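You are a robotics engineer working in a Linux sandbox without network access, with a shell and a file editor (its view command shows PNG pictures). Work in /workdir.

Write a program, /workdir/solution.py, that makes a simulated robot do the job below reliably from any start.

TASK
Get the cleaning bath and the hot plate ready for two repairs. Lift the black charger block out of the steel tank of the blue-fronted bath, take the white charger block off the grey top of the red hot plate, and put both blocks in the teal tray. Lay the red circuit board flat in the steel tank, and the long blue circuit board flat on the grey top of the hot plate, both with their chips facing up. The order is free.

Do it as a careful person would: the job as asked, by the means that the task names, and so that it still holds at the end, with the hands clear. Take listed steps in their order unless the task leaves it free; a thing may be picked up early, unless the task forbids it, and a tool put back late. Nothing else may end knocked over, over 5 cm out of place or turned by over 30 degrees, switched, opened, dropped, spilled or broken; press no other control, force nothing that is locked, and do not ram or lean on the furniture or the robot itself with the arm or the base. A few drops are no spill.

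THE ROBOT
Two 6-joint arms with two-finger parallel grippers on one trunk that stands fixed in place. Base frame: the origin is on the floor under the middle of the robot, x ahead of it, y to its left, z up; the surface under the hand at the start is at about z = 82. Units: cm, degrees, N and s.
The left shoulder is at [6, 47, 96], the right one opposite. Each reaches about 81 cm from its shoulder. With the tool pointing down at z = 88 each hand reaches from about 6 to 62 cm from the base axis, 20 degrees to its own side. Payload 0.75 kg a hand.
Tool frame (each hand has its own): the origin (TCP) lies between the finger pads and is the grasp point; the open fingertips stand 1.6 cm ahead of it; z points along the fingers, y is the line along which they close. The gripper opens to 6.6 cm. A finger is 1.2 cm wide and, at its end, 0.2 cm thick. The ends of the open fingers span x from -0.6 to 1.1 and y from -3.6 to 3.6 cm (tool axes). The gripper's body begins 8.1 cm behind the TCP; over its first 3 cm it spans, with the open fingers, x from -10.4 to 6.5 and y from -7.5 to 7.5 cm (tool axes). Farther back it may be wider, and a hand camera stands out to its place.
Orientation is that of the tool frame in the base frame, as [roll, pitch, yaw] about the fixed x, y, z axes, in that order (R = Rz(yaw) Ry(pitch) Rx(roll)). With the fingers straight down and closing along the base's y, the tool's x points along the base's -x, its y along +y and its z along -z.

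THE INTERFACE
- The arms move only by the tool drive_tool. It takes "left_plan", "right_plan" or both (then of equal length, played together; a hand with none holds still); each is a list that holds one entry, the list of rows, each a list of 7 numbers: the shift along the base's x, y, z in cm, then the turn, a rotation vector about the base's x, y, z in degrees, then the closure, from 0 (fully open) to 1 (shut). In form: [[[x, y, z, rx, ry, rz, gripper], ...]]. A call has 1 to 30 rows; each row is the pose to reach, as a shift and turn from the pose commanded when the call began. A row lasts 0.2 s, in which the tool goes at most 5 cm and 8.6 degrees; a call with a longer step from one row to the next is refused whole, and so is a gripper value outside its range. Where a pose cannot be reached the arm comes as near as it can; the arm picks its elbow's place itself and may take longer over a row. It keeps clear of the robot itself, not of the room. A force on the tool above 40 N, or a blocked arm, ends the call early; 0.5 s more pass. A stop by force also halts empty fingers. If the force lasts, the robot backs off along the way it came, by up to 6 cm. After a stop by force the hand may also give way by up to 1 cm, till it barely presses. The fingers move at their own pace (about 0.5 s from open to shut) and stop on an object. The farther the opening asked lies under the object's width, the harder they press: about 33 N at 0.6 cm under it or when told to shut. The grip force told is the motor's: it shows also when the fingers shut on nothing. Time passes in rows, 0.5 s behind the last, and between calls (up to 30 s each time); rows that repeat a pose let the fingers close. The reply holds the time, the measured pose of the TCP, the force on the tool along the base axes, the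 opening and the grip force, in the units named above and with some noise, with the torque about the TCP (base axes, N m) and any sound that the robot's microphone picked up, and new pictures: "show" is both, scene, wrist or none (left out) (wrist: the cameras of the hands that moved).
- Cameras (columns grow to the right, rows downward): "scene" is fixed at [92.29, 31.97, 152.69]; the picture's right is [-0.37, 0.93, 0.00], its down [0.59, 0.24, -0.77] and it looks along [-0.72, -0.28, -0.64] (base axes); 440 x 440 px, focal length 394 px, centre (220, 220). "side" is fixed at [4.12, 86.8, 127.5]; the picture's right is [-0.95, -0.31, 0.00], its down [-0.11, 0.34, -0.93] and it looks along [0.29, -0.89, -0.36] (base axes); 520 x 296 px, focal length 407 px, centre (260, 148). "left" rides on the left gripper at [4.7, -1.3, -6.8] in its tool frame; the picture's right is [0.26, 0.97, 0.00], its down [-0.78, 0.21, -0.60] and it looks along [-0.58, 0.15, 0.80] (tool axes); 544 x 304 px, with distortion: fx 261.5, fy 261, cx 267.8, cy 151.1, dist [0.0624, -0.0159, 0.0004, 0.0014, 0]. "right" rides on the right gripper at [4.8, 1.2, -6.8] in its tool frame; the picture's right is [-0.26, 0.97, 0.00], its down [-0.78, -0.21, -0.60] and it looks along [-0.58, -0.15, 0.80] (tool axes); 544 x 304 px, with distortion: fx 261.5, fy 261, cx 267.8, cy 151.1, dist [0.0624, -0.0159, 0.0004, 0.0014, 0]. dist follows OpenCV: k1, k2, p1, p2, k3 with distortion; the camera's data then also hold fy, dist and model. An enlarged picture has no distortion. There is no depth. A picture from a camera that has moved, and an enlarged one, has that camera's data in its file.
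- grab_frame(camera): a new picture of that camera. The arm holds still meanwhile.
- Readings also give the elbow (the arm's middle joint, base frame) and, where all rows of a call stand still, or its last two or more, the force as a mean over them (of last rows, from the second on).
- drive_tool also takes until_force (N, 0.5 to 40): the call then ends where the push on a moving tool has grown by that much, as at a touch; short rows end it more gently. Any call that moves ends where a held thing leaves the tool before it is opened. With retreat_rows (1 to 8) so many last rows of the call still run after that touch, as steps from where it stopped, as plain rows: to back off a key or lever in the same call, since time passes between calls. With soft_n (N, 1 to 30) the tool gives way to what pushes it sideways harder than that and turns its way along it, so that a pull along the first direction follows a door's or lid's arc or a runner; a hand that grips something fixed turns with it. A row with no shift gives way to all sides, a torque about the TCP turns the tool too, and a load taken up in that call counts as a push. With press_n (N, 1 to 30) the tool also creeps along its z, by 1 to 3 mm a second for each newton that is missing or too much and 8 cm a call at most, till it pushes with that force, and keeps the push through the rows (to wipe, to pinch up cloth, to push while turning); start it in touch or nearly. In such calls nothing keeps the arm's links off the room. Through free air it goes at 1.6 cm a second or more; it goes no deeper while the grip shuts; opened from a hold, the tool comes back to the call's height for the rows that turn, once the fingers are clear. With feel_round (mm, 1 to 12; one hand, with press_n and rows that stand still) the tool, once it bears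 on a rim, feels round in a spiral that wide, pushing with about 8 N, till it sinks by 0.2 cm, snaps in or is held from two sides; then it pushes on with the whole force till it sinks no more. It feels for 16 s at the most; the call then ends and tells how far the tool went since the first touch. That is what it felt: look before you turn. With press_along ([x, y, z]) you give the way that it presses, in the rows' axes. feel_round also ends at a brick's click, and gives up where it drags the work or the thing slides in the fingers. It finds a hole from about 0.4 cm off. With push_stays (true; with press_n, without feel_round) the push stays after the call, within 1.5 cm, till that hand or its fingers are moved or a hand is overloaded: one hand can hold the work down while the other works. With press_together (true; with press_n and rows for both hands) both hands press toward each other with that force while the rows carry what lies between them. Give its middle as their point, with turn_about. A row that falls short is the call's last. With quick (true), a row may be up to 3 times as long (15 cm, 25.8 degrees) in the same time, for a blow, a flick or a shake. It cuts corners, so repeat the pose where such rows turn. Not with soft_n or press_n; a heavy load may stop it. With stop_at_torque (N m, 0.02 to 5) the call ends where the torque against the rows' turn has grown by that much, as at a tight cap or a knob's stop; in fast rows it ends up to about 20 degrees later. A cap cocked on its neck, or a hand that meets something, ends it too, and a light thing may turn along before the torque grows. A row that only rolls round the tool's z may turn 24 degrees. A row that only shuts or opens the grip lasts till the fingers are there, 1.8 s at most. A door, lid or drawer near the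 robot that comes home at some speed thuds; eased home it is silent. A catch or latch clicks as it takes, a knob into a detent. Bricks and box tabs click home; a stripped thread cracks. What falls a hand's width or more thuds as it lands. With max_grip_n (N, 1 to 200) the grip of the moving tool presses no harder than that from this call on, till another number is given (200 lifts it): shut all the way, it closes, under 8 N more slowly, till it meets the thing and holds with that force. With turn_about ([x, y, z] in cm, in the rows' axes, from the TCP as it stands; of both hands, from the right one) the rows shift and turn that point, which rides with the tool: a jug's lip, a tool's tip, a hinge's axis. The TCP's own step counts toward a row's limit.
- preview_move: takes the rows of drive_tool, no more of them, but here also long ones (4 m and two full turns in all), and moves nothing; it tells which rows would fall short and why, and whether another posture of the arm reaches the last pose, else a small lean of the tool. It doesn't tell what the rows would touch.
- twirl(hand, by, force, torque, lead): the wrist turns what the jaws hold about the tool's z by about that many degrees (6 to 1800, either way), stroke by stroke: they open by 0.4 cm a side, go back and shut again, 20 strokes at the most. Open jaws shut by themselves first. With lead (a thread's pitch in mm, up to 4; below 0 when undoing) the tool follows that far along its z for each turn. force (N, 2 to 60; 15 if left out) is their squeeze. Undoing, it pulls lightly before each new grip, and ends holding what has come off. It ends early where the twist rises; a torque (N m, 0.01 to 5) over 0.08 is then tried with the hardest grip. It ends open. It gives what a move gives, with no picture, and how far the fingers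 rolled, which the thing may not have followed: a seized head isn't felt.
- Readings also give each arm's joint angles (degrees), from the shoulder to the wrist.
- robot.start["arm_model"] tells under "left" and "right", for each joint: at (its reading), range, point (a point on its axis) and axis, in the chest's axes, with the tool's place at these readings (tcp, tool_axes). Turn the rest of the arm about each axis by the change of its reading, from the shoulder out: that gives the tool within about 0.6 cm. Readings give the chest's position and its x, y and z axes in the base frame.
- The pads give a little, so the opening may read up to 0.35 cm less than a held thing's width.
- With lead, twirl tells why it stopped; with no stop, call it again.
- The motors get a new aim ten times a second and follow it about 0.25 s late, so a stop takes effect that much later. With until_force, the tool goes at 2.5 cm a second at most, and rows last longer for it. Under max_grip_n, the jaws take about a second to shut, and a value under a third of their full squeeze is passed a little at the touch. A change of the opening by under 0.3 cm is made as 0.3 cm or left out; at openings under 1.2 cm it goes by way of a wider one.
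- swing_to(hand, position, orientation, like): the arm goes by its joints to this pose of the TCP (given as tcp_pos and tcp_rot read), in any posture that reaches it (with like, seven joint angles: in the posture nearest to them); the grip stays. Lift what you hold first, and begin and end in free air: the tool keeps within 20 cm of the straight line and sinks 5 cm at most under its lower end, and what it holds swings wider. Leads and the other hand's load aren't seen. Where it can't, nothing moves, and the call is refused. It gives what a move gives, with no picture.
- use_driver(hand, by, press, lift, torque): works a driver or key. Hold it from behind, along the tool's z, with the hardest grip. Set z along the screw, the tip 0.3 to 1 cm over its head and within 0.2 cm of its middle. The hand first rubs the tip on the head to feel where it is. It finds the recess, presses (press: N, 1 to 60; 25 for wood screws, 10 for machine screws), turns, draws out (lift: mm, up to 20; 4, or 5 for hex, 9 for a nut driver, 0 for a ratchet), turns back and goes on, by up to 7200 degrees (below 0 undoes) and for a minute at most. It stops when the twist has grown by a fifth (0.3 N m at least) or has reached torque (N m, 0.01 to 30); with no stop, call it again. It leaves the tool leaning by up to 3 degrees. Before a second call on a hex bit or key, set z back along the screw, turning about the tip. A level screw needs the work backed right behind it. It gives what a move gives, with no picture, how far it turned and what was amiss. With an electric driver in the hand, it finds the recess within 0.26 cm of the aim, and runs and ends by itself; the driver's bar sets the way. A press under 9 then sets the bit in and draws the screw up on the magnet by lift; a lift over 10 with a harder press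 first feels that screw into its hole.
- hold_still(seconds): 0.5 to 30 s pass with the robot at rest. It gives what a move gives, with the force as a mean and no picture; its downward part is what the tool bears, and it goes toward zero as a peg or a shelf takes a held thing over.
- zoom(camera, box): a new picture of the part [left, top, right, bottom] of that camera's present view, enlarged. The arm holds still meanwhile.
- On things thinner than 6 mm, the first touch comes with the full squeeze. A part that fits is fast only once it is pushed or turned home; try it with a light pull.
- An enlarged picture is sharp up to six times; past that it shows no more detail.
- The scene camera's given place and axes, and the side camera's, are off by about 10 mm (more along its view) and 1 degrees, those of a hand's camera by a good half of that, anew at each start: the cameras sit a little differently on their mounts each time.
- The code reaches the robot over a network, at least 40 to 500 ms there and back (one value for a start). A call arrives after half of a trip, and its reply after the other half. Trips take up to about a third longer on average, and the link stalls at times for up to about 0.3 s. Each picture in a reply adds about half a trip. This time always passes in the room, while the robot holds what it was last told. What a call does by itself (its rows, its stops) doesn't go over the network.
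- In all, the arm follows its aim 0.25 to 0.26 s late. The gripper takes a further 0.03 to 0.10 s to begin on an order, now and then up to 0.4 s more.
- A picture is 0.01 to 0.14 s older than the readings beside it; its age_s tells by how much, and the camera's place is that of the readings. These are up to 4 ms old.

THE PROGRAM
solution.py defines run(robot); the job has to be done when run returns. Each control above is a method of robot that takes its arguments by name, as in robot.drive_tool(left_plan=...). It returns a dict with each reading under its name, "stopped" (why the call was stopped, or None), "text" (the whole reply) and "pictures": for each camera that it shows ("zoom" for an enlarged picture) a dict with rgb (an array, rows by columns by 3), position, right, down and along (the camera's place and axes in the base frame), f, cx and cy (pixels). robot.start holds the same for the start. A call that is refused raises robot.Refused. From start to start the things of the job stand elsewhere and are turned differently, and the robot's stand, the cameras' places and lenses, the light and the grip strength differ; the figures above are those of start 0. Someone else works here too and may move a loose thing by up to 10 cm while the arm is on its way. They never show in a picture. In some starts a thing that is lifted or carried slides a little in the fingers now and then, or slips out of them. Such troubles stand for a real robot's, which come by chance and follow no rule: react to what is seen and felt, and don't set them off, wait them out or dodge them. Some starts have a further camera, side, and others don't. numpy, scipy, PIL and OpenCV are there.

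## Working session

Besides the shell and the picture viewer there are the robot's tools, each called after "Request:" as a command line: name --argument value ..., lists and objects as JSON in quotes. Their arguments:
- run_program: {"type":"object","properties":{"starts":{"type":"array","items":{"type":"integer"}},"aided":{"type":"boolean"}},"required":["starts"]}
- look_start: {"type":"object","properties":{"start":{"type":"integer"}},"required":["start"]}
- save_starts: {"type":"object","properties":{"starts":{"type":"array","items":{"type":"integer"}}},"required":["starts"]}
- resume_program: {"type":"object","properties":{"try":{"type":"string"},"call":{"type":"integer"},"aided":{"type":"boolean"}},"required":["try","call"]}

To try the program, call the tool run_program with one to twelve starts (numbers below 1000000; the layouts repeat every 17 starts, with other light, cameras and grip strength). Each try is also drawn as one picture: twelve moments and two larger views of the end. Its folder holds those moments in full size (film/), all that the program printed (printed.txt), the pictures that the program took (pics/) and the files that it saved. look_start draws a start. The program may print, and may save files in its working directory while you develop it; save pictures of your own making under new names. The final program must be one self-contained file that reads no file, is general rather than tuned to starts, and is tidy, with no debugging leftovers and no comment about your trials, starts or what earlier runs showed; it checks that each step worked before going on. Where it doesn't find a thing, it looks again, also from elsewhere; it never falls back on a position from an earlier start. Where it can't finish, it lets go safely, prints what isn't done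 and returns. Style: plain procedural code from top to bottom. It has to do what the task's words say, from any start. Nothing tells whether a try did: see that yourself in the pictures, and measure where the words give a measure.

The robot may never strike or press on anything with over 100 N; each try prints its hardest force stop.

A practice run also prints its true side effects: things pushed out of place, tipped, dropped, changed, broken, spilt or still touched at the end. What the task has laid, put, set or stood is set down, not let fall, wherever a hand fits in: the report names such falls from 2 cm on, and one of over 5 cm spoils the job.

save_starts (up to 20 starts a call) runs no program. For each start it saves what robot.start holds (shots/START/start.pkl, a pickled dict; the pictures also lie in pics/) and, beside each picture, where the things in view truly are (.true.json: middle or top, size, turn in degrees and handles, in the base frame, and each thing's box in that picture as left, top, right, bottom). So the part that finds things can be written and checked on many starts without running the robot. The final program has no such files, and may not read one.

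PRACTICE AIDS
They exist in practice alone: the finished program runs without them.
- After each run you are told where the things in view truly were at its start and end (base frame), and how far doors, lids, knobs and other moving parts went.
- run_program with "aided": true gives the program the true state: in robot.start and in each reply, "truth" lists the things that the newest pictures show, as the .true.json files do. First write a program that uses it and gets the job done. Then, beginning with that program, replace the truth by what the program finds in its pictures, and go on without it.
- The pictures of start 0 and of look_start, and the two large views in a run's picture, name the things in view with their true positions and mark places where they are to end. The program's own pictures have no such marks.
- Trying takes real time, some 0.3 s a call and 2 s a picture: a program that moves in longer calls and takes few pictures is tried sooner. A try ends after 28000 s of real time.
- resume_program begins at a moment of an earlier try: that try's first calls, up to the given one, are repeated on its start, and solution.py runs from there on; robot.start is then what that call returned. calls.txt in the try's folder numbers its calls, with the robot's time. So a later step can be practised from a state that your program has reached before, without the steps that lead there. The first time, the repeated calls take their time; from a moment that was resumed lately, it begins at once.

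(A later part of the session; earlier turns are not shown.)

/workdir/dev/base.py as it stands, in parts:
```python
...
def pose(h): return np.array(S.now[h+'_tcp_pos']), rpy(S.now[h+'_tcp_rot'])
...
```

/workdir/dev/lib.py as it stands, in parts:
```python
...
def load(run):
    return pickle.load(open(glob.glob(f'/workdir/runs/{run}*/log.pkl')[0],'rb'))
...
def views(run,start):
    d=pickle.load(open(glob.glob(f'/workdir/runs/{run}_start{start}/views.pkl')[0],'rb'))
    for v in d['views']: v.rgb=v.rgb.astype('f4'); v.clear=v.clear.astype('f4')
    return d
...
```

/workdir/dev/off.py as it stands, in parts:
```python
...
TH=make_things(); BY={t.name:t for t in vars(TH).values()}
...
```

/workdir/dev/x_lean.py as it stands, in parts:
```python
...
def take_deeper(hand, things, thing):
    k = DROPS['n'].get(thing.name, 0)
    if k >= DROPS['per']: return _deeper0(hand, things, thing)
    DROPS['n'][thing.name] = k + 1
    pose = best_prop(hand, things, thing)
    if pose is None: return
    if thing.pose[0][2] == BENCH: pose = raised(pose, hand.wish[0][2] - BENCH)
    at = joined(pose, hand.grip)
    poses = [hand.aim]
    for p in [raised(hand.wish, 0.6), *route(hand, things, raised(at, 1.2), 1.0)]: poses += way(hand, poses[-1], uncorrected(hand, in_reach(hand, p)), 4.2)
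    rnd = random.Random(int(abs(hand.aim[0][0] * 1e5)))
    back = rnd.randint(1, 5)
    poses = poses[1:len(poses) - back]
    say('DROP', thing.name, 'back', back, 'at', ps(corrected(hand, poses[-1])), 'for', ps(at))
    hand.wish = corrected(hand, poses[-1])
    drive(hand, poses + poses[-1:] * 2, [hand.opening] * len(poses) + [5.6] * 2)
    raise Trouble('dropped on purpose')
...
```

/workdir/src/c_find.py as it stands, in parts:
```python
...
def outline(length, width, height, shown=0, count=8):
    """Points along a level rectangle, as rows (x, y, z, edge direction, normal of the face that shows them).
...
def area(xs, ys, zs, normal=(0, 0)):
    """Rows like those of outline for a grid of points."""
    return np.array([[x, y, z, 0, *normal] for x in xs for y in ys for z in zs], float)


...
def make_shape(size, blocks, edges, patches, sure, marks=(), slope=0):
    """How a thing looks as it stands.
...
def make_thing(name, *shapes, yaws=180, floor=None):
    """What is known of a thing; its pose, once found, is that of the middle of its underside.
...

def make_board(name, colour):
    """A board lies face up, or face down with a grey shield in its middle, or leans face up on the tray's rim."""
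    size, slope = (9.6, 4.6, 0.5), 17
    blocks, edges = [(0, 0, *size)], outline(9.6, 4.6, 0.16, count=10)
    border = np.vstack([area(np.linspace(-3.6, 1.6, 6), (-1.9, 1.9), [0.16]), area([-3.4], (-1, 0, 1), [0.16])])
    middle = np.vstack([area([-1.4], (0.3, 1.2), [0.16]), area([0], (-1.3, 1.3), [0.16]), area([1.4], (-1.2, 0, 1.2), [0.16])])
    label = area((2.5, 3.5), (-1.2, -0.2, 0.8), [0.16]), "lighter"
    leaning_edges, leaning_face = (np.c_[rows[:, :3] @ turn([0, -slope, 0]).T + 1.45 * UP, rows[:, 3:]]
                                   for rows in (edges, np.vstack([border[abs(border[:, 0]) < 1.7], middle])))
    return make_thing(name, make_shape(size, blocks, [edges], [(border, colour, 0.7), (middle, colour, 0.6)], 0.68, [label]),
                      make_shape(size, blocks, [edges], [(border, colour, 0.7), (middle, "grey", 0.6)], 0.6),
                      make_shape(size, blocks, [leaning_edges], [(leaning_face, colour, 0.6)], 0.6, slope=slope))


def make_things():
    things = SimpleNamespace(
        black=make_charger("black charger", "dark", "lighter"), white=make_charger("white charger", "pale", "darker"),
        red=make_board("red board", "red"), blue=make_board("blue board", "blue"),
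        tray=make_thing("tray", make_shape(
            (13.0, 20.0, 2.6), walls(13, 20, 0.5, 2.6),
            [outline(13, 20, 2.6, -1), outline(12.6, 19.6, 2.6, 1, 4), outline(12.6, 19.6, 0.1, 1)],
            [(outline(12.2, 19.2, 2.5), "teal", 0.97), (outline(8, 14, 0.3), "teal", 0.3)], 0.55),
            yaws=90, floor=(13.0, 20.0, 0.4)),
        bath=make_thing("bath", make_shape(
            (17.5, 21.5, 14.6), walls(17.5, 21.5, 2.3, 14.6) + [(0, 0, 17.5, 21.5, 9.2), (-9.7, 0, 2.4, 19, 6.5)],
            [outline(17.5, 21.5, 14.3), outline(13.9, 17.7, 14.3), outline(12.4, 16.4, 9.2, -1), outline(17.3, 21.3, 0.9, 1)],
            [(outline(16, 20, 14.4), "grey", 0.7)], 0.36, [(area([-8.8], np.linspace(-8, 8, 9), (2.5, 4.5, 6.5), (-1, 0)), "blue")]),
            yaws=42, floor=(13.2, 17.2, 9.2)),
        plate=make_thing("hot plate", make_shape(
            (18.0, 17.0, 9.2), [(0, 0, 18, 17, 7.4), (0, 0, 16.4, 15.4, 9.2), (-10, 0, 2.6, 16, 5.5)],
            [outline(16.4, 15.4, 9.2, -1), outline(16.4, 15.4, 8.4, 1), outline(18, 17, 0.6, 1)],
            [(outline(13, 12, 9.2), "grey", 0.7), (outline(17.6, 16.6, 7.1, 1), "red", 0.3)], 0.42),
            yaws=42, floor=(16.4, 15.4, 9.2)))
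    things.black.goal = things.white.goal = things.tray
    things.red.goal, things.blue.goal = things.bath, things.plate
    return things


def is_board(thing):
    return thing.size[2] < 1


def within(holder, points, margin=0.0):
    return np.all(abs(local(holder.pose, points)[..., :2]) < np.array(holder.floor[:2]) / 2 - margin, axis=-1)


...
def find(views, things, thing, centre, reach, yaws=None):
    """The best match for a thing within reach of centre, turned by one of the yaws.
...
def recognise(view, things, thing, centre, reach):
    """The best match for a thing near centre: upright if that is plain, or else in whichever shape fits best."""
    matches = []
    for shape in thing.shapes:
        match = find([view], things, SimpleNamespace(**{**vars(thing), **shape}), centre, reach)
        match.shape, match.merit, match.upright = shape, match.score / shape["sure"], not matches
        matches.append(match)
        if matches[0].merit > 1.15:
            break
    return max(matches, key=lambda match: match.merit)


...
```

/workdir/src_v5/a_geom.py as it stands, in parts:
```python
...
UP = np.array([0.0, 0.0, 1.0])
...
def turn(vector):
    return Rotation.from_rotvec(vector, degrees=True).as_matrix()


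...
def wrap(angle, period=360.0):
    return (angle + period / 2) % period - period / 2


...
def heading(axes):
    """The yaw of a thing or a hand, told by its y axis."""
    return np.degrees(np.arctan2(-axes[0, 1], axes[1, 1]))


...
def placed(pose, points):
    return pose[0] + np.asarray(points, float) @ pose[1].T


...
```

```bash
cd /workdir; for s in 501 502 503 504 505; do echo == $s; grep -v "^ *$" runs/025_start$s/printed.txt | awk '/TRUTH.*, 1[0-9]\)/{f=1} f&&/TRUTH|prop |touch|squeezed|NOT CONF|!!|carried|r1.4|slide|missed/{print} /let go/{f=0}' | sed -E 's/ +/ /g; s/slope.*//' | cut -c1-125; done
```

```text
== 501
[141 267] TRUTH blue board (36.7,-10.0,82.0|93) 
[144 275] find blue board v[37] r1.4 0.65/0.78 (35.8,-9.4,82.0|96) rise 1.6 0.1s
[146 278] find blue board v[38] r1.4 0.72/1.00 (35.2,-7.9,82.0|100) rise 0.0 0.1s
[148 282] touch from (35.5,-8.7,83.2|100) err [ 0.17 0.21 0.29 0.44 -0.45 0.23] F [-5.1, -6.4, 4.5]
[150 285] touched at (35.6,-8.6,83.1|100) F [-8.6, -10.8, 11.5]
[151 288] squeezed 4.33 32.8 (35.9,-8.6,83.1|101) F [-2.2, -5.5, 8.7]
[151 288] prop (39.1,-8.6,83.7|85) (39.1,-9.3,83.4|85) from (35.3,-8.9,83.1|100)
[155 296] touch from (39.0,-8.7,85.1|85) err [-0.09 -0.13 0.81 0.59 -0.59 0.44] F [-7.7, -6.6, 0.1]
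[159 301] touched at (39.1,-8.6,83.7|85) F [-3.5, -3.4, -2.9]
[160 303] squeezed 4.47 32.0 (39.0,-8.6,83.8|85) F [-5.7, -4.0, -0.8]
[161 308] touch from (37.8,-29.7,93.0|76) err [-0.1 0.05 0.88 0.89 1.29 0.13] F [0.7, 1.6, 7.1]
[162 310] !! TEXT ['stopped in row 3 (right hand): the held thing left the tool; the commanded pose is now the measured one']
== 502
[165 266] TRUTH blue board (35.4,-1.2,82.0|-173) 
[168 271] find blue board v[41] r1.4 0.45/0.68 (35.3,-1.4,82.0|-175) rise 0.8 0.1s
[168 271] NOT CONFIRMED blue board
[174 279] TRUTH blue board (35.5,-1.0,82.0|-175) 
[177 285] find blue board v[44] r1.4 0.56/0.72 (35.5,-1.4,82.0|-180) rise 0.8 0.1s
[179 287] find blue board v[45] r1.4 0.64/0.72 (35.5,-1.4,82.0|-180) rise 0.8 0.1s
[181 290] touch from (34.5,-1.4,83.8|-0) err [ 0.05 -0. 0.07 -0.14 -0.07 -0.29] F [2.5, 5.4, 6.0]
[186 295] touched at (34.5,-1.5,81.4|-0) F [5.7, 7.9, 14.6]
[187 297] squeezed 4.33 33.1 (34.5,-1.8,81.4|-0) F [-7.7, -12.1, 10.7]
[187 297] prop (36.1,0.2,83.7|180) (35.2,0.2,83.4|-0) from (34.5,-1.4,81.4|-0)
[191 304] touch from (36.0,0.5,83.8|-0) err [-0.08 0.26 1.33 1.24 -0.64 -0.18] F [-8.5, -15.1, -0.6]
[193 306] touched at (36.0,0.6,83.7|0) F [-7.5, -11.8, -1.2]
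blue board: the fingers missed the blue board
[203 321] TRUTH blue board (35.0,-0.6,82.0|-175) 
[206 327] find blue board v[48] r1.4 0.53/0.68 (34.9,-0.3,82.0|-180) rise 0.4 0.1s
[208 330] find blue board v[49] r1.4 0.66/0.72 (34.6,-0.2,82.0|179) rise 1.2 0.1s
[210 332] touch from (33.5,-0.0,84.2|-1) err [-0.14 0.15 0.08 -0.19 0.19 -0.22] F [2.9, 5.1, 6.0]
[215 337] touched at (33.5,-0.1,81.4|-1) F [1.6, 4.2, 13.3]
[216 340] squeezed 4.5 31.1 (33.6,-0.5,81.4|-2) F [-0.9, -2.2, 14.6]
[216 340] prop (35.7,0.2,83.7|180) (34.8,0.2,83.3|-0) from (33.6,-0.2,81.4|-1)
[220 346] touch from (35.6,0.5,83.5|-0) err [-0.18 0.28 0.95 0.86 -0.54 -0.04] F [-9.9, -17.1, 1.2]
[224 350] touched at (35.8,0.7,81.6|0) F [0.2, 0.6, 0.3]
[225 353] squeezed 4.3 33.4 (35.8,0.7,81.6|-0) F [-0.9, -2.7, 1.4]
[226 358] touch from (44.9,-27.0,93.0|-29) err [-0.24 0.21 0.85 0.37 -0.81 0.1 ] F [3.8, 3.0, 6.6]
[231 363] touched at (45.1,-27.2,91.3|-29) F [-9.2, -3.5, 2.7]
[231 363] carried 0.08
[304 482] TRUTH red board (35.5,7.2,82.0|-171) 
[307 487] find red board v[64] r1.4 0.59/0.72 (36.0,7.5,82.0|-170) rise 1.6 0.1s
[309 489] find red board v[65] r1.4 0.51/0.72 (36.1,7.6,82.0|-167) rise 1.6 0.1s
[311 492] touch from (35.3,7.4,84.8|13) err [ 0.2 0.05 0.28 -0.24 0.03 0.4 ] F [3.0, -3.6, 5.1]
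[316 497] touched at (35.4,7.2,82.8|13) F [4.0, -3.0, 13.4]
[317 500] squeezed 4.38 32.5 (35.4,7.0,82.8|14) F [-2.4, 1.8, 6.5]
[317 500] prop (37.3,6.6,83.7|178) (36.6,6.6,83.4|-2) from (35.1,7.4,82.8|13)
[321 507] touch from (37.2,6.3,84.9|-2) err [-0.12 -0.26 1. -0.87 -0.72 -0.26] F [-6.3, 10.2, -3.0]
[325 511] touched at (37.3,6.3,83.9|-2) F [-4.8, 8.3, -3.9]
[326 513] squeezed 4.47 30.5 (37.3,6.2,84.0|-2) F [-1.5, 3.5, -0.4]
[327 518] touch from (41.6,32.6,92.7|0) err [-0.1 0.02 0.63 -0.75 -0.39 0.13] F [1.6, 0.4, 5.4]
[331 522] touched at (41.7,32.7,91.5|0) F [-9.7, 2.4, 4.4]
[331 522] carried 0.32
== 503
[173 326] TRUTH blue board (37.9,-8.4,82.0|-100) 
[176 332] find blue board v[45] r1.4 0.49/0.68 (37.6,-8.3,82.0|-100) rise 1.2 0.1s
[178 335] find blue board v[46] r1.4 0.58/0.70 (37.7,-8.1,82.0|-95) rise 1.2 0.1s
[180 339] touch from (37.7,-8.0,84.0|85) err [ 0.05 0.1 -0.08 -0.02 -0.14 0.2 ] F [1.4, 2.1, 4.6]
[185 345] touched at (37.8,-7.9,82.3|85) F [8.2, 9.2, 12.8]
[186 348] squeezed 4.22 33.1 (37.4,-7.8,82.3|86) F [-5.6, -4.7, 9.0]
[186 348] prop (38.8,-6.5,83.7|-94) (38.8,-6.3,83.8|86) from (37.7,-8.1,82.3|85)
[190 355] touch from (38.7,-6.4,83.9|86) err [-0.1 0.15 0.51 0.2 -0.09 0.41] F [12.0, 12.5, -2.0]
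[194 360] touched at (38.5,-6.7,83.3|86) F [-4.6, -3.8, -6.5]
[195 362] squeezed 4.49 30.6 (38.6,-6.6,83.4|86) F [-5.9, -3.8, 0.2]
[196 367] touch from (38.1,-28.7,92.9|58) err [-0.1 0.04 0.84 1.03 0.74 0.33] F [1.9, 2.0, 6.9]
[200 372] touched at (38.1,-28.8,91.4|58) F [-2.4, 0.3, 11.3]
[200 372] carried 0.19
[271 498] TRUTH red board (30.5,5.2,82.0|-4) 
[274 504] find red board v[60] r1.4 0.79/0.75 (31.2,5.4,82.0|-2) rise 1.6 0.1s
[276 507] find red board v[61] r1.4 0.79/0.75 (31.5,5.4,82.0|-1) rise 1.6 0.1s
[278 510] touch from (30.5,5.5,84.4|-1) err [ 0.01 0.03 -0.08 -0.01 0.04 -0.07] F [2.2, -3.3, 5.7]
[283 517] touched at (30.5,5.4,82.4|-1) F [-9.0, 14.8, 8.2]
[284 519] squeezed 4.25 32.5 (30.5,5.2,82.4|-1) F [-1.9, 1.0, 9.7]
[284 519] prop (31.4,5.6,83.7|-0) (30.5,5.6,83.4|-0) from (30.5,5.4,82.4|-1)
[288 527] touch from (31.1,5.5,84.3|0) err [-0.28 -0.12 0.85 -1.01 -0.47 0.08] F [-6.6, 11.9, 3.0]
[292 532] touched at (31.3,5.3,82.7|-0) F [-1.1, 0.5, -1.3]
[293 534] squeezed 4.28 32.7 (31.3,5.4,82.7|-0) F [-1.6, 4.0, -0.2]
[294 540] touch from (35.9,33.1,92.9|0) err [-0.05 0.02 0.85 -0.84 -0.54 0.22] F [1.0, -1.6, 6.3]
[298 545] touched at (36.0,33.1,91.4|0) F [1.2, -1.1, 11.5]
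[298 545] carried 0.18
== 504
[174 270] TRUTH blue board (39.4,-8.7,82.0|73) 
[177 275] find blue board v[45] r1.4 0.69/0.62 (39.5,-8.4,82.0|72) rise 1.6 0.1s
[179 277] find blue board v[46] r1.4 0.72/0.70 (39.6,-7.9,82.0|72) rise 1.2 0.1s
[181 280] touch from (39.5,-7.8,84.1|72) err [-0.08 0.12 0. -0.03 0.14 0.05] F [-13.2, -16.8, 1.3]
[186 285] touched at (39.8,-7.4,81.8|72) F [1.7, 3.1, 5.5]
[187 288] squeezed 4.26 31.9 (39.6,-7.3,81.7|72) F [-3.6, -1.4, 6.6]
[187 288] prop (42.6,-7.0,83.7|89) (42.6,-6.4,83.9|89) from (39.6,-7.9,81.8|72)
[191 294] touch from (42.6,-6.8,82.9|89) err [-0.06 0.15 -0. -0.18 0. 0.11] F [16.4, 14.7, -3.7]
[195 298] touched at (42.2,-7.1,82.2|89) F [-2.7, -1.0, -9.6]
blue board: the fingers missed the blue board
[303 462] TRUTH red board (32.4,8.0,82.0|-179) 
[306 466] find red board v[65] r1.4 0.61/0.72 (33.1,8.4,82.0|-177) rise 0.4 0.1s
[308 469] find red board v[66] r1.4 0.52/0.70 (32.8,8.3,82.0|-177) rise 1.2 0.1s
[310 471] touch from (32.9,8.4,84.3|3) err [ 0.08 0.14 0.25 -0.1 0.15 0.24] F [2.0, -1.7, 6.2]
[315 476] touched at (32.9,8.3,82.4|3) F [-0.9, 1.9, 16.2]
[316 478] squeezed 4.32 32.6 (32.9,8.2,82.4|3) F [0.0, 0.9, 14.2]
[316 478] prop (33.9,7.9,83.7|179) (34.0,7.9,83.7|-1) from (32.8,8.3,82.4|3)
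[320 484] touch from (34.0,7.6,84.3|-1) err [ 0.1 -0.27 0.83 -0.89 -0.57 -0.16] F [0.9, -2.5, -0.1]
[324 489] touched at (34.0,7.6,83.3|-1) F [-1.3, 3.4, -4.9]
[325 491] squeezed 4.49 31.1 (34.1,7.7,83.3|-1) F [0.1, -2.1, -0.8]
[326 496] touch from (35.9,33.1,92.9|-0) err [-0.07 0.24 0.78 -0.83 -0.69 -0.08] F [0.1, 0.4, 6.7]
[330 500] touched at (36.0,32.9,91.6|-0) F [0.1, -1.3, 13.5]
[330 500] carried 0.38
== 505
[163 278] TRUTH blue board (33.5,-2.8,82.0|-122) 
[166 282] find blue board v[42] r1.4 0.41/0.70 (34.9,-1.4,82.0|-122) rise 0.4 0.1s
[166 282] NOT CONFIRMED blue board
[175 296] TRUTH blue board (34.0,-2.8,82.0|-125) 
[178 302] find blue board v[46] r1.4 0.46/0.65 (33.7,-2.6,82.0|-122) rise 1.6 0.1s
[178 302] NOT CONFIRMED blue board
[180 304] find blue board v[47] r1.4 0.49/0.70 (33.7,-2.6,82.0|-120) rise 1.6 0.1s
[182 308] touch from (33.7,-2.7,84.6|60) err [ 0.03 -0.08 0.09 0.02 -0.35 -0. ] F [-2.5, -3.2, 3.4]
[186 312] touched at (33.7,-2.5,82.9|60) F [7.8, 11.2, 12.1]
[187 315] squeezed 4.21 32.5 (33.0,-2.1,82.9|60) F [-4.4, -0.4, 8.9]
[187 315] prop (38.3,0.2,83.7|-95) (38.3,0.3,83.7|85) from (33.7,-2.6,82.9|60)
[191 322] touch from (38.4,0.1,84.0|85) err [ 0.09 -0.06 -0.04 -0.15 -0.17 -0.28] F [13.9, 18.3, -2.5]
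[195 327] touched at (38.2,-0.1,83.6|85) F [-2.0, -4.2, -7.4]
[196 329] squeezed 4.31 32.1 (38.2,0.0,83.9|85) F [-2.4, -4.2, 0.3]
[197 334] touch from (37.3,-27.2,92.7|29) err [-0.12 -0.02 0.59 0.88 0.36 0.34] F [4.0, 3.6, 5.7]
[200 337] touched at (37.4,-27.2,92.0|29) F [-9.5, -4.3, 3.1]
[200 337] carried 0.77
[274 476] TRUTH red board (31.8,9.1,82.0|169) 
[277 482] find red board v[62] r1.4 0.66/0.72 (31.6,9.4,82.0|175) rise 1.6 0.1s
[279 484] find red board v[63] r1.4 0.73/0.85 (31.7,9.4,82.0|176) rise 1.6 0.1s
[281 487] touch from (30.5,9.6,84.2|-4) err [-0.12 0.12 -0.29 0.59 0.33 -0.01] F [-2.1, 3.4, 3.3]
[286 493] touched at (30.7,9.5,82.1|-4) F [1.0, -2.0, 9.5]
[287 496] squeezed 4.39 32.8 (30.8,9.5,82.1|-4) F [3.5, -6.1, 13.2]
[287 496] prop (33.4,11.2,83.7|175) (32.5,11.3,83.4|-5) from (30.7,9.5,82.1|-4)
[291 502] touch from (33.2,11.0,84.2|-5) err [-0.16 -0.16 0.99 -0.66 -0.45 -0.02] F [-8.9, 11.1, 2.3]
[295 507] touched at (33.5,10.8,82.4|-5) F [0.2, 0.1, -0.2]
[296 509] squeezed 4.26 33.2 (33.4,10.9,82.4|-5) F [2.7, -6.4, 0.7]
[297 514] touch from (36.2,33.3,92.9|1) err [-0.04 0.04 0.85 -0.63 -0.47 0.08] F [2.3, -2.2, 6.5]
[302 519] touched at (36.3,33.3,91.3|1) F [-6.7, 2.7, 8.4]
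[302 519] carried 0.05
```

```bash
cd /workdir; for f in runs/016_start20[0-7]/printed.txt; do grep -v "^ *$" $f | awk '/\] prop /{f=1} f&&/prop |touch|squeezed|!!|missed/{print} /squeezed|missed/{f=0}' | sed -E 's/ +/ /g; s/^\[[0-9 ]+\]//; s/prop \([^)]*\) \([^)]*\)/P/; s/err \[ ?[^ ]+ [^ ]+ ([^ ]+) [^]]*\]/ez \1/' | cut -c1-70 | tr '\n' '|' | sed 's/| P/\n P/g'; echo; done
```

```text
 P from (37.1,-13.5,83.2|134)| touch from (40.4,-8.8,84.3|88) ez 0.05 F [11.8, 11.3, -1.1]| touched at (40.3,-9.1,83.5|88) F [-1.3, -1.2, -4.9]| squeezed 4.24 32.4 (40.3,-9.1,83.6|88) F [3.9, 3.1, -0.4]
 P from (26.7,11.5,82.5|-18)| touch from (31.3,7.6,84.1|-0) ez 0.43 F [0.0, -3.8, 7.5]| touched at (31.4,7.7,82.7|-1) F [-4.1, 5.4, 7.4]| squeezed 4.24 32.5 (31.3,7.5,82.7|-0) F [1.6, -7.6, 8.1]|
 P from (42.4,-11.1,82.5|145)| touch from (44.6,-7.6,84.0|90) ez 0.38 F [11.5, 9.2, -1.0]| touched at (44.6,-7.7,83.5|90) F [-7.0, -5.2, -5.1]| squeezed 4.47 31.9 (44.6,-7.6,83.7|90) F [-2.2, -3.1, 0.3]
 P from (31.0,5.0,81.9|-66)| touch from (36.9,5.3,83.3|-2) ez 0.33 F [1.9, -1.3, 5.6]| touched at (36.8,5.4,82.0|-2) F [1.2, -4.9, 5.4]| squeezed 4.29 33.1 (36.8,5.7,82.0|-2) F [2.7, -4.8, 9.4]|
 P from (28.3,-13.5,82.6|-4)| !! TEXT ['stopped in row 15 (right hand): the held thing left the too| touch from (34.3,-16.0,84.6|53) ez 0.09 F [2.8, 2.0, 6.9]| touched at (34.4,-16.0,82.7|53) F [3.3, 4.2, 18.2]| squeezed 4.67 31.7 (33.9,-16.0,82.7|53) F [-5.8, -6.1, 0.4]
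 P from (34.3,-15.9,82.7|53)| touch from (37.7,-12.2,84.9|86) ez 1.08 F [-11.2, -11.5, 0.0]| touched at (37.8,-11.9,83.1|86) F [1.0, 2.8, 0.8]| squeezed 4.65 30.9 (37.5,-12.2,83.1|87) F [-4.7, -4.8, -5.8]
 P from (26.3,5.9,82.3|-33)| touch from (30.9,2.9,83.7|-3) ez 0.32 F [-1.3, 3.1, 4.0]| touched at (30.9,2.8,82.5|-3) F [-2.0, 6.8, 2.9]| squeezed 4.28 33.0 (30.8,2.9,82.5|-3) F [-3.5, 6.5, 2.3]|
 P from (37.3,-11.7,82.0|71)| touch from (46.3,-7.8,82.0|92) ez -1.11 F [13.1, 11.2, 1.6]| touched at (46.2,-8.0,82.0|91) F [-5.2, -3.3, -3.8]| squeezed 4.29 32.4 (46.2,-8.0,82.0|92) F [3.0, 4.0, -0.4]
 P from (31.9,13.7,82.4|-100)| !! TEXT ['stopped in row 18 (left hand): the held thing left the tool| touch from (37.9,7.1,84.7|179) ez 1.19 F [2.7, -8.5, 14.5]| touched at (38.0,6.8,84.7|178) F [2.5, -1.5, 5.7]|red board: the fingers missed the red board
 P from (36.0,7.5,82.5|-1)| touch from (38.3,6.0,84.4|1) ez 0.8 F [2.7, -5.5, 0.2]| touched at (38.3,6.0,83.5|1) F [-3.8, 7.1, -5.2]| squeezed 4.49 31.0 (38.3,6.1,83.5|1) F [-1.5, 2.7, 0.6]|
 P from (28.2,-7.7,82.4|165)| touch from (40.9,-2.5,82.8|95) ez -0.77 F [10.1, 10.0, 2.4]| touched at (41.1,-2.4,82.8|94) F [2.7, 3.5, -2.4]| squeezed 4.21 32.2 (40.9,-2.6,82.8|95) F [-2.3, -3.5, 0.2]
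 P from (27.3,6.7,82.3|-90)| touch from (32.7,7.6,84.1|-172) ez 0.74 F [3.2, -8.0, 0.9]| touched at (32.7,7.7,82.9|-172) F [-0.2, -0.5, -2.2]| squeezed 4.29 33.3 (32.6,7.8,82.9|-172) F [-0.6, -1.7, 0.5]|
 P from (33.5,-12.7,81.9|68)| touch from (46.7,-8.5,83.2|90) ez 0.29 F [-0.8, -0.7, 5.0]| touched at (46.6,-8.4,81.7|90) F [3.9, 1.6, 5.2]| squeezed 4.29 33.0 (46.4,-8.4,81.7|90) F [7.1, 3.2, 7.7]
 P from (31.5,6.4,82.4|-125)| touch from (36.1,4.5,84.2|180) ez 0.68 F [4.7, -10.5, -1.0]| touched at (35.9,4.7,83.3|180) F [-3.3, 3.4, -4.7]| squeezed 4.48 29.9 (35.9,4.8,83.4|180) F [-4.6, 7.0, -0.3]|
 P from (27.7,-8.3,81.9|64)| touch from (40.4,-8.2,83.1|89) ez 0.09 F [0.4, -0.5, 3.8]| touched at (40.3,-8.2,81.9|89) F [-4.5, -5.1, 2.5]| squeezed 4.25 33.1 (40.0,-8.1,81.9|89) F [2.9, 2.2, 5.5]
 P from (28.7,6.2,81.9|-71)| touch from (32.7,5.4,83.1|1) ez 0.09 F [-0.2, 2.6, 4.0]| touched at (32.8,5.2,81.9|-0) F [-2.5, 5.6, 2.2]| squeezed 4.2 32.2 (32.8,5.4,81.9|0) F [0.2, -1.2, 8.3]|
 P from (31.1,-9.4,82.4|177)| touch from (39.4,-6.8,83.2|91) ez -0.37 F [13.1, 13.9, -3.3]| touched at (39.4,-7.1,82.9|91) F [-3.6, -3.6, -7.9]| squeezed 4.37 28.0 (39.5,-7.1,83.1|91) F [4.6, 4.3, -0.2]
 P from (27.6,11.4,82.3|-89)| touch from (31.5,8.4,83.8|-1) ez 0.4 F [1.0, -2.3, 5.4]| touched at (31.5,8.4,82.4|-2) F [-2.0, 0.7, 5.8]| squeezed 4.22 33.2 (31.6,8.7,82.4|-1) F [0.9, -1.5, 7.2]|
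```

```bash
cd /workdir; python3 - <<'E'
def sub(path, old, new):
    s=open(path).read(); assert s.count(old)==1, (path, old, s.count(old)); open(path,'w').write(s.replace(old,new))
c='src/c_find.py'
s=open(c).read()
a=s.index('def make_board('); b=s.index('def make_things(')
s=s[:a]+'''def board_shape(colour, face_up, slope=0):
    """A board shows its colour between the chips on its face, and a grey shield there on its back."""
    size = 9.6, 4.6, 0.5
    border = np.vstack([area(np.linspace(-3.6, 1.6, 6), (-1.9, 1.9), [0.16]), area([-3.4], (-1, 0, 1), [0.16])])
    middle = np.vstack([area([-1.4], (0.3, 1.2), [0.16]), area([0], (-1.3, 1.3), [0.16]), area([1.4], (-1.2, 0, 1.2), [0.16])])
    label, edges = area((2.5, 3.5), (-1.2, -0.2, 0.8), [0.16]), outline(9.6, 4.6, 0.16, count=10)
    for rows in (border, middle, label, edges):
        rows[:, :3] = rows[:, :3] @ turn([0, -slope, 0]).T + size[0] / 2 * np.sin(np.radians(abs(slope))) * UP
    if face_up:
        return make_shape(size, [(0, 0, *size)], [edges], [(border, colour, 0.7), (middle, colour, 0.6)], 0.68, [(label, "lighter")], slope)
    return make_shape(size, [(0, 0, *size)], [edges], [(border, colour, 0.7), (middle, "grey", 0.6)], 0.6)


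def make_board(name, colour):
    """After a fall a board may lie on its face, or lean with either end on the tray's rim."""
    return make_thing(name, board_shape(colour, True), board_shape(colour, False), board_shape(colour, True, 17), board_shape(colour, True, -17))


'''+s[b:]
open(c,'w').write(s)
E
cat > dev/t_lean.py <<'E'
exec(open('/workdir/dev/off.py').read())
from multiprocessing import Pool
jobs=[]
for f in sorted(glob.glob(sys.argv[1]+'/views.pkl')):
    d=pickle.load(open(f,'rb')); seen=set()
    for x in d['finds']:
        i=x['views'][0][0]
        if 'board' in x['thing'] and x['reach']<=14 and i not in seen and x['poses']['tray'] and x['r'].pose:
            seen.add(i); jobs.append((f.split('/')[-2][9:],i,d['views'][i],x))
def one(j):
    s,i,v,f=j; v.pose=f['views'][0][1]; v.rgb=v.rgb.astype('f4'); v.clear=v.clear.astype('f4')
    for k,p in f['poses'].items(): getattr(TH,k).pose=p
    th=BY[f['thing']]
    t=min((t for t in v.truth if t['name']=='logic board'),key=lambda t:np.linalg.norm(np.array(t['centre'][:2])-f['r'].pose[0][:2]))
    ms=[find([v],TH,SimpleNamespace(**{**vars(th),**sh}),f['centre'],max(f['reach'],2.5)) for sh in (th.shapes[0],)+th.shapes[2:]]
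    b=max(ms,key=lambda m:m.score)
    return t['tilt'],f['reach'],s,i,round(t['centre'][2]),[round(float(m.score),2) for m in ms],round(float(b.rise),1),round(float(wrap(heading(b.pose[1])-t['yaw']-90,180))) if b.pose else None
with Pool(2) as p: R=p.map(one,jobs)
for r in R:
    if r[0]>8: print(r)
fl=[r for r in R if r[0]<=8]
for reach in (14,1.4):
    m=np.array([r[5][0]-max(r[5][1:]) for r in fl if (r[1]>2)==(reach>2)]); print('flat',reach,len(m),np.percentile(m,[0,5,25,50]).round(2))
for r in fl:
    if r[1]>2 and r[5][0]-max(r[5][1:])<0.06: print('  ',r)
E
python3 dev/t_lean.py 'runs/025_start*'
```

```text
(16, 14, '501', 35, 84, [0.67, 0.84, 0.71], 1.2, -2)
(16, 14, '501', 36, 84, [0.77, 0.84, 0.69], 1.2, -3)
(16, 1.4, '501', 37, 84, [0.7, 0.71, 0.65], 1.2, -2)
(16, 1.4, '501', 38, 84, [0.72, 0.77, 0.66], 1.2, 0)
(17, 14, '502', 40, 84, [0.73, 0.72, 0.8], 0.0, 0)
(17, 1.4, '502', 41, 84, [0.46, 0.57, 0.45], 0.4, 3)
(17, 14, '502', 43, 84, [0.74, 0.7, 0.78], 0.0, 1)
(17, 1.4, '502', 44, 84, [0.57, 0.56, 0.57], 0.4, -2)
(17, 1.4, '502', 45, 84, [0.64, 0.6, 0.63], 0.8, -2)
(17, 14, '502', 47, 84, [0.72, 0.71, 0.79], -0.4, 1)
(17, 1.4, '502', 48, 84, [0.53, 0.54, 0.57], 0.0, 2)
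(17, 1.4, '502', 49, 84, [0.66, 0.64, 0.66], -0.4, 0)
(16, 14, '502', 62, 84, [0.74, 0.77, 0.95], 0.8, 1)
(16, 14, '502', 63, 84, [0.82, 0.79, 0.96], 0.8, 1)
(16, 1.4, '502', 64, 84, [0.59, 0.66, 0.83], 0.4, 0)
(16, 1.4, '502', 65, 84, [0.55, 0.56, 0.71], 0.8, 1)
(16, 14, '503', 44, 84, [0.79, 0.71, 0.85], 0.4, -1)
(16, 1.4, '503', 45, 84, [0.49, 0.5, 0.58], 0.4, -2)
(16, 1.4, '503', 46, 84, [0.56, 0.58, 0.6], 0.4, -3)
(17, 14, '503', 59, 84, [0.8, 0.97, 0.71], 0.4, -1)
(17, 1.4, '503', 60, 84, [0.79, 0.9, 0.74], 0.4, -1)
(17, 1.4, '503', 61, 84, [0.75, 0.89, 0.73], 0.0, -1)
(15, 14, '504', 44, 84, [0.76, 0.85, 0.72], 0.4, 0)
(15, 1.4, '504', 45, 84, [0.69, 0.68, 0.78], 0.0, -3)
(15, 1.4, '504', 46, 84, [0.72, 0.73, 0.79], 0.0, -5)
(17, 14, '504', 63, 84, [0.77, 0.76, 1.0], 0.4, -2)
(17, 14, '504', 64, 84, [0.82, 0.81, 0.99], 0.4, -1)
(17, 1.4, '504', 65, 84, [0.6, 0.7, 0.84], 0.4, -1)
(17, 1.4, '504', 66, 84, [0.53, 0.68, 0.79], 0.4, -1)
(14, 14, '505', 41, 84, [0.79, 0.81, 0.83], 0.8, -2)
(14, 1.4, '505', 42, 84, [0.47, 0.47, 0.49], 0.8, -2)
(14, 14, '505', 44, 84, [0.75, 0.8, 0.87], 0.8, -1)
(14, 14, '505', 45, 84, [0.78, 0.67, 0.81], 0.4, 1)
(14, 1.4, '505', 46, 84, [0.49, 0.51, 0.59], 0.4, -1)
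(14, 1.4, '505', 47, 84, [0.51, 0.54, 0.61], 0.4, -1)
(16, 14, '505', 61, 84, [0.8, 0.77, 0.98], 0.4, 1)
(16, 1.4, '505', 62, 84, [0.66, 0.7, 0.87], 0.4, 1)
(16, 1.4, '505', 63, 84, [0.73, 0.69, 0.86], 0.0, 0)
flat 14 48 [0.01 0.03 0.08 0.1 ]
flat 1.4 41 [-0.04  0.01  0.07  0.12]
   (0, 14, '500', 50, 82, [0.95, 0.83, 0.89], 0.8, -1)
   (2, 14, '500', 53, 91, [0.8, 0.72, 0.76], 0.8, -2)
   (0, 14, '500', 56, 91, [0.85, 0.79, 0.76], 0.8, -3)
   (2, 14, '500', 59, 91, [0.88, 0.8, 0.86], 1.2, -1)
   (2, 14, '501', 54, 91, [0.91, 0.9, 0.71], 0.8, -1)
   (2, 14, '501', 60, 91, [0.94, 0.93, 0.74], 1.2, -2)
   (0, 14, '502', 50, 91, [0.9, 0.8, 0.85], 0.4, 0)
```

```bash
cd /workdir; python3 - <<'E'
def sub(path, old, new):
    s=open(path).read(); assert s.count(old)==1, (path, old, s.count(old)); open(path,'w').write(s.replace(old,new))
c='src/c_find.py'
sub(c,'''        match.shape, match.merit, match.upright = shape, match.score / shape["sure"], not matches
        matches.append(match)
        if matches[0].merit > 1.15:
            break
''','''        match.shape, match.merit, match.upright = shape, match.score / shape["sure"], not matches
        if not shape["slope"] or match.pose and within(things.tray, placed(match.pose, [4.8 * np.sign(shape["slope"]), 0, 0]), -1.5):
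            matches.append(match)
        if matches[0].merit > 1.15 and not is_board(thing):
            break
''')
sub(c,'''    """The best match for a thing near centre: upright if that is plain, or else in whichever shape fits best."""''',
'''    """The best match for a thing near centre, in whichever shape fits best; a board can lean only on the tray."""''')
E
sed -i 's/back = rnd.randint(1, 5)/back = rnd.randint(1, 4)/' dev/x_lean.py; sh dev/build.sh dev/x_lean.py
```

```text
1262 solution.py
```

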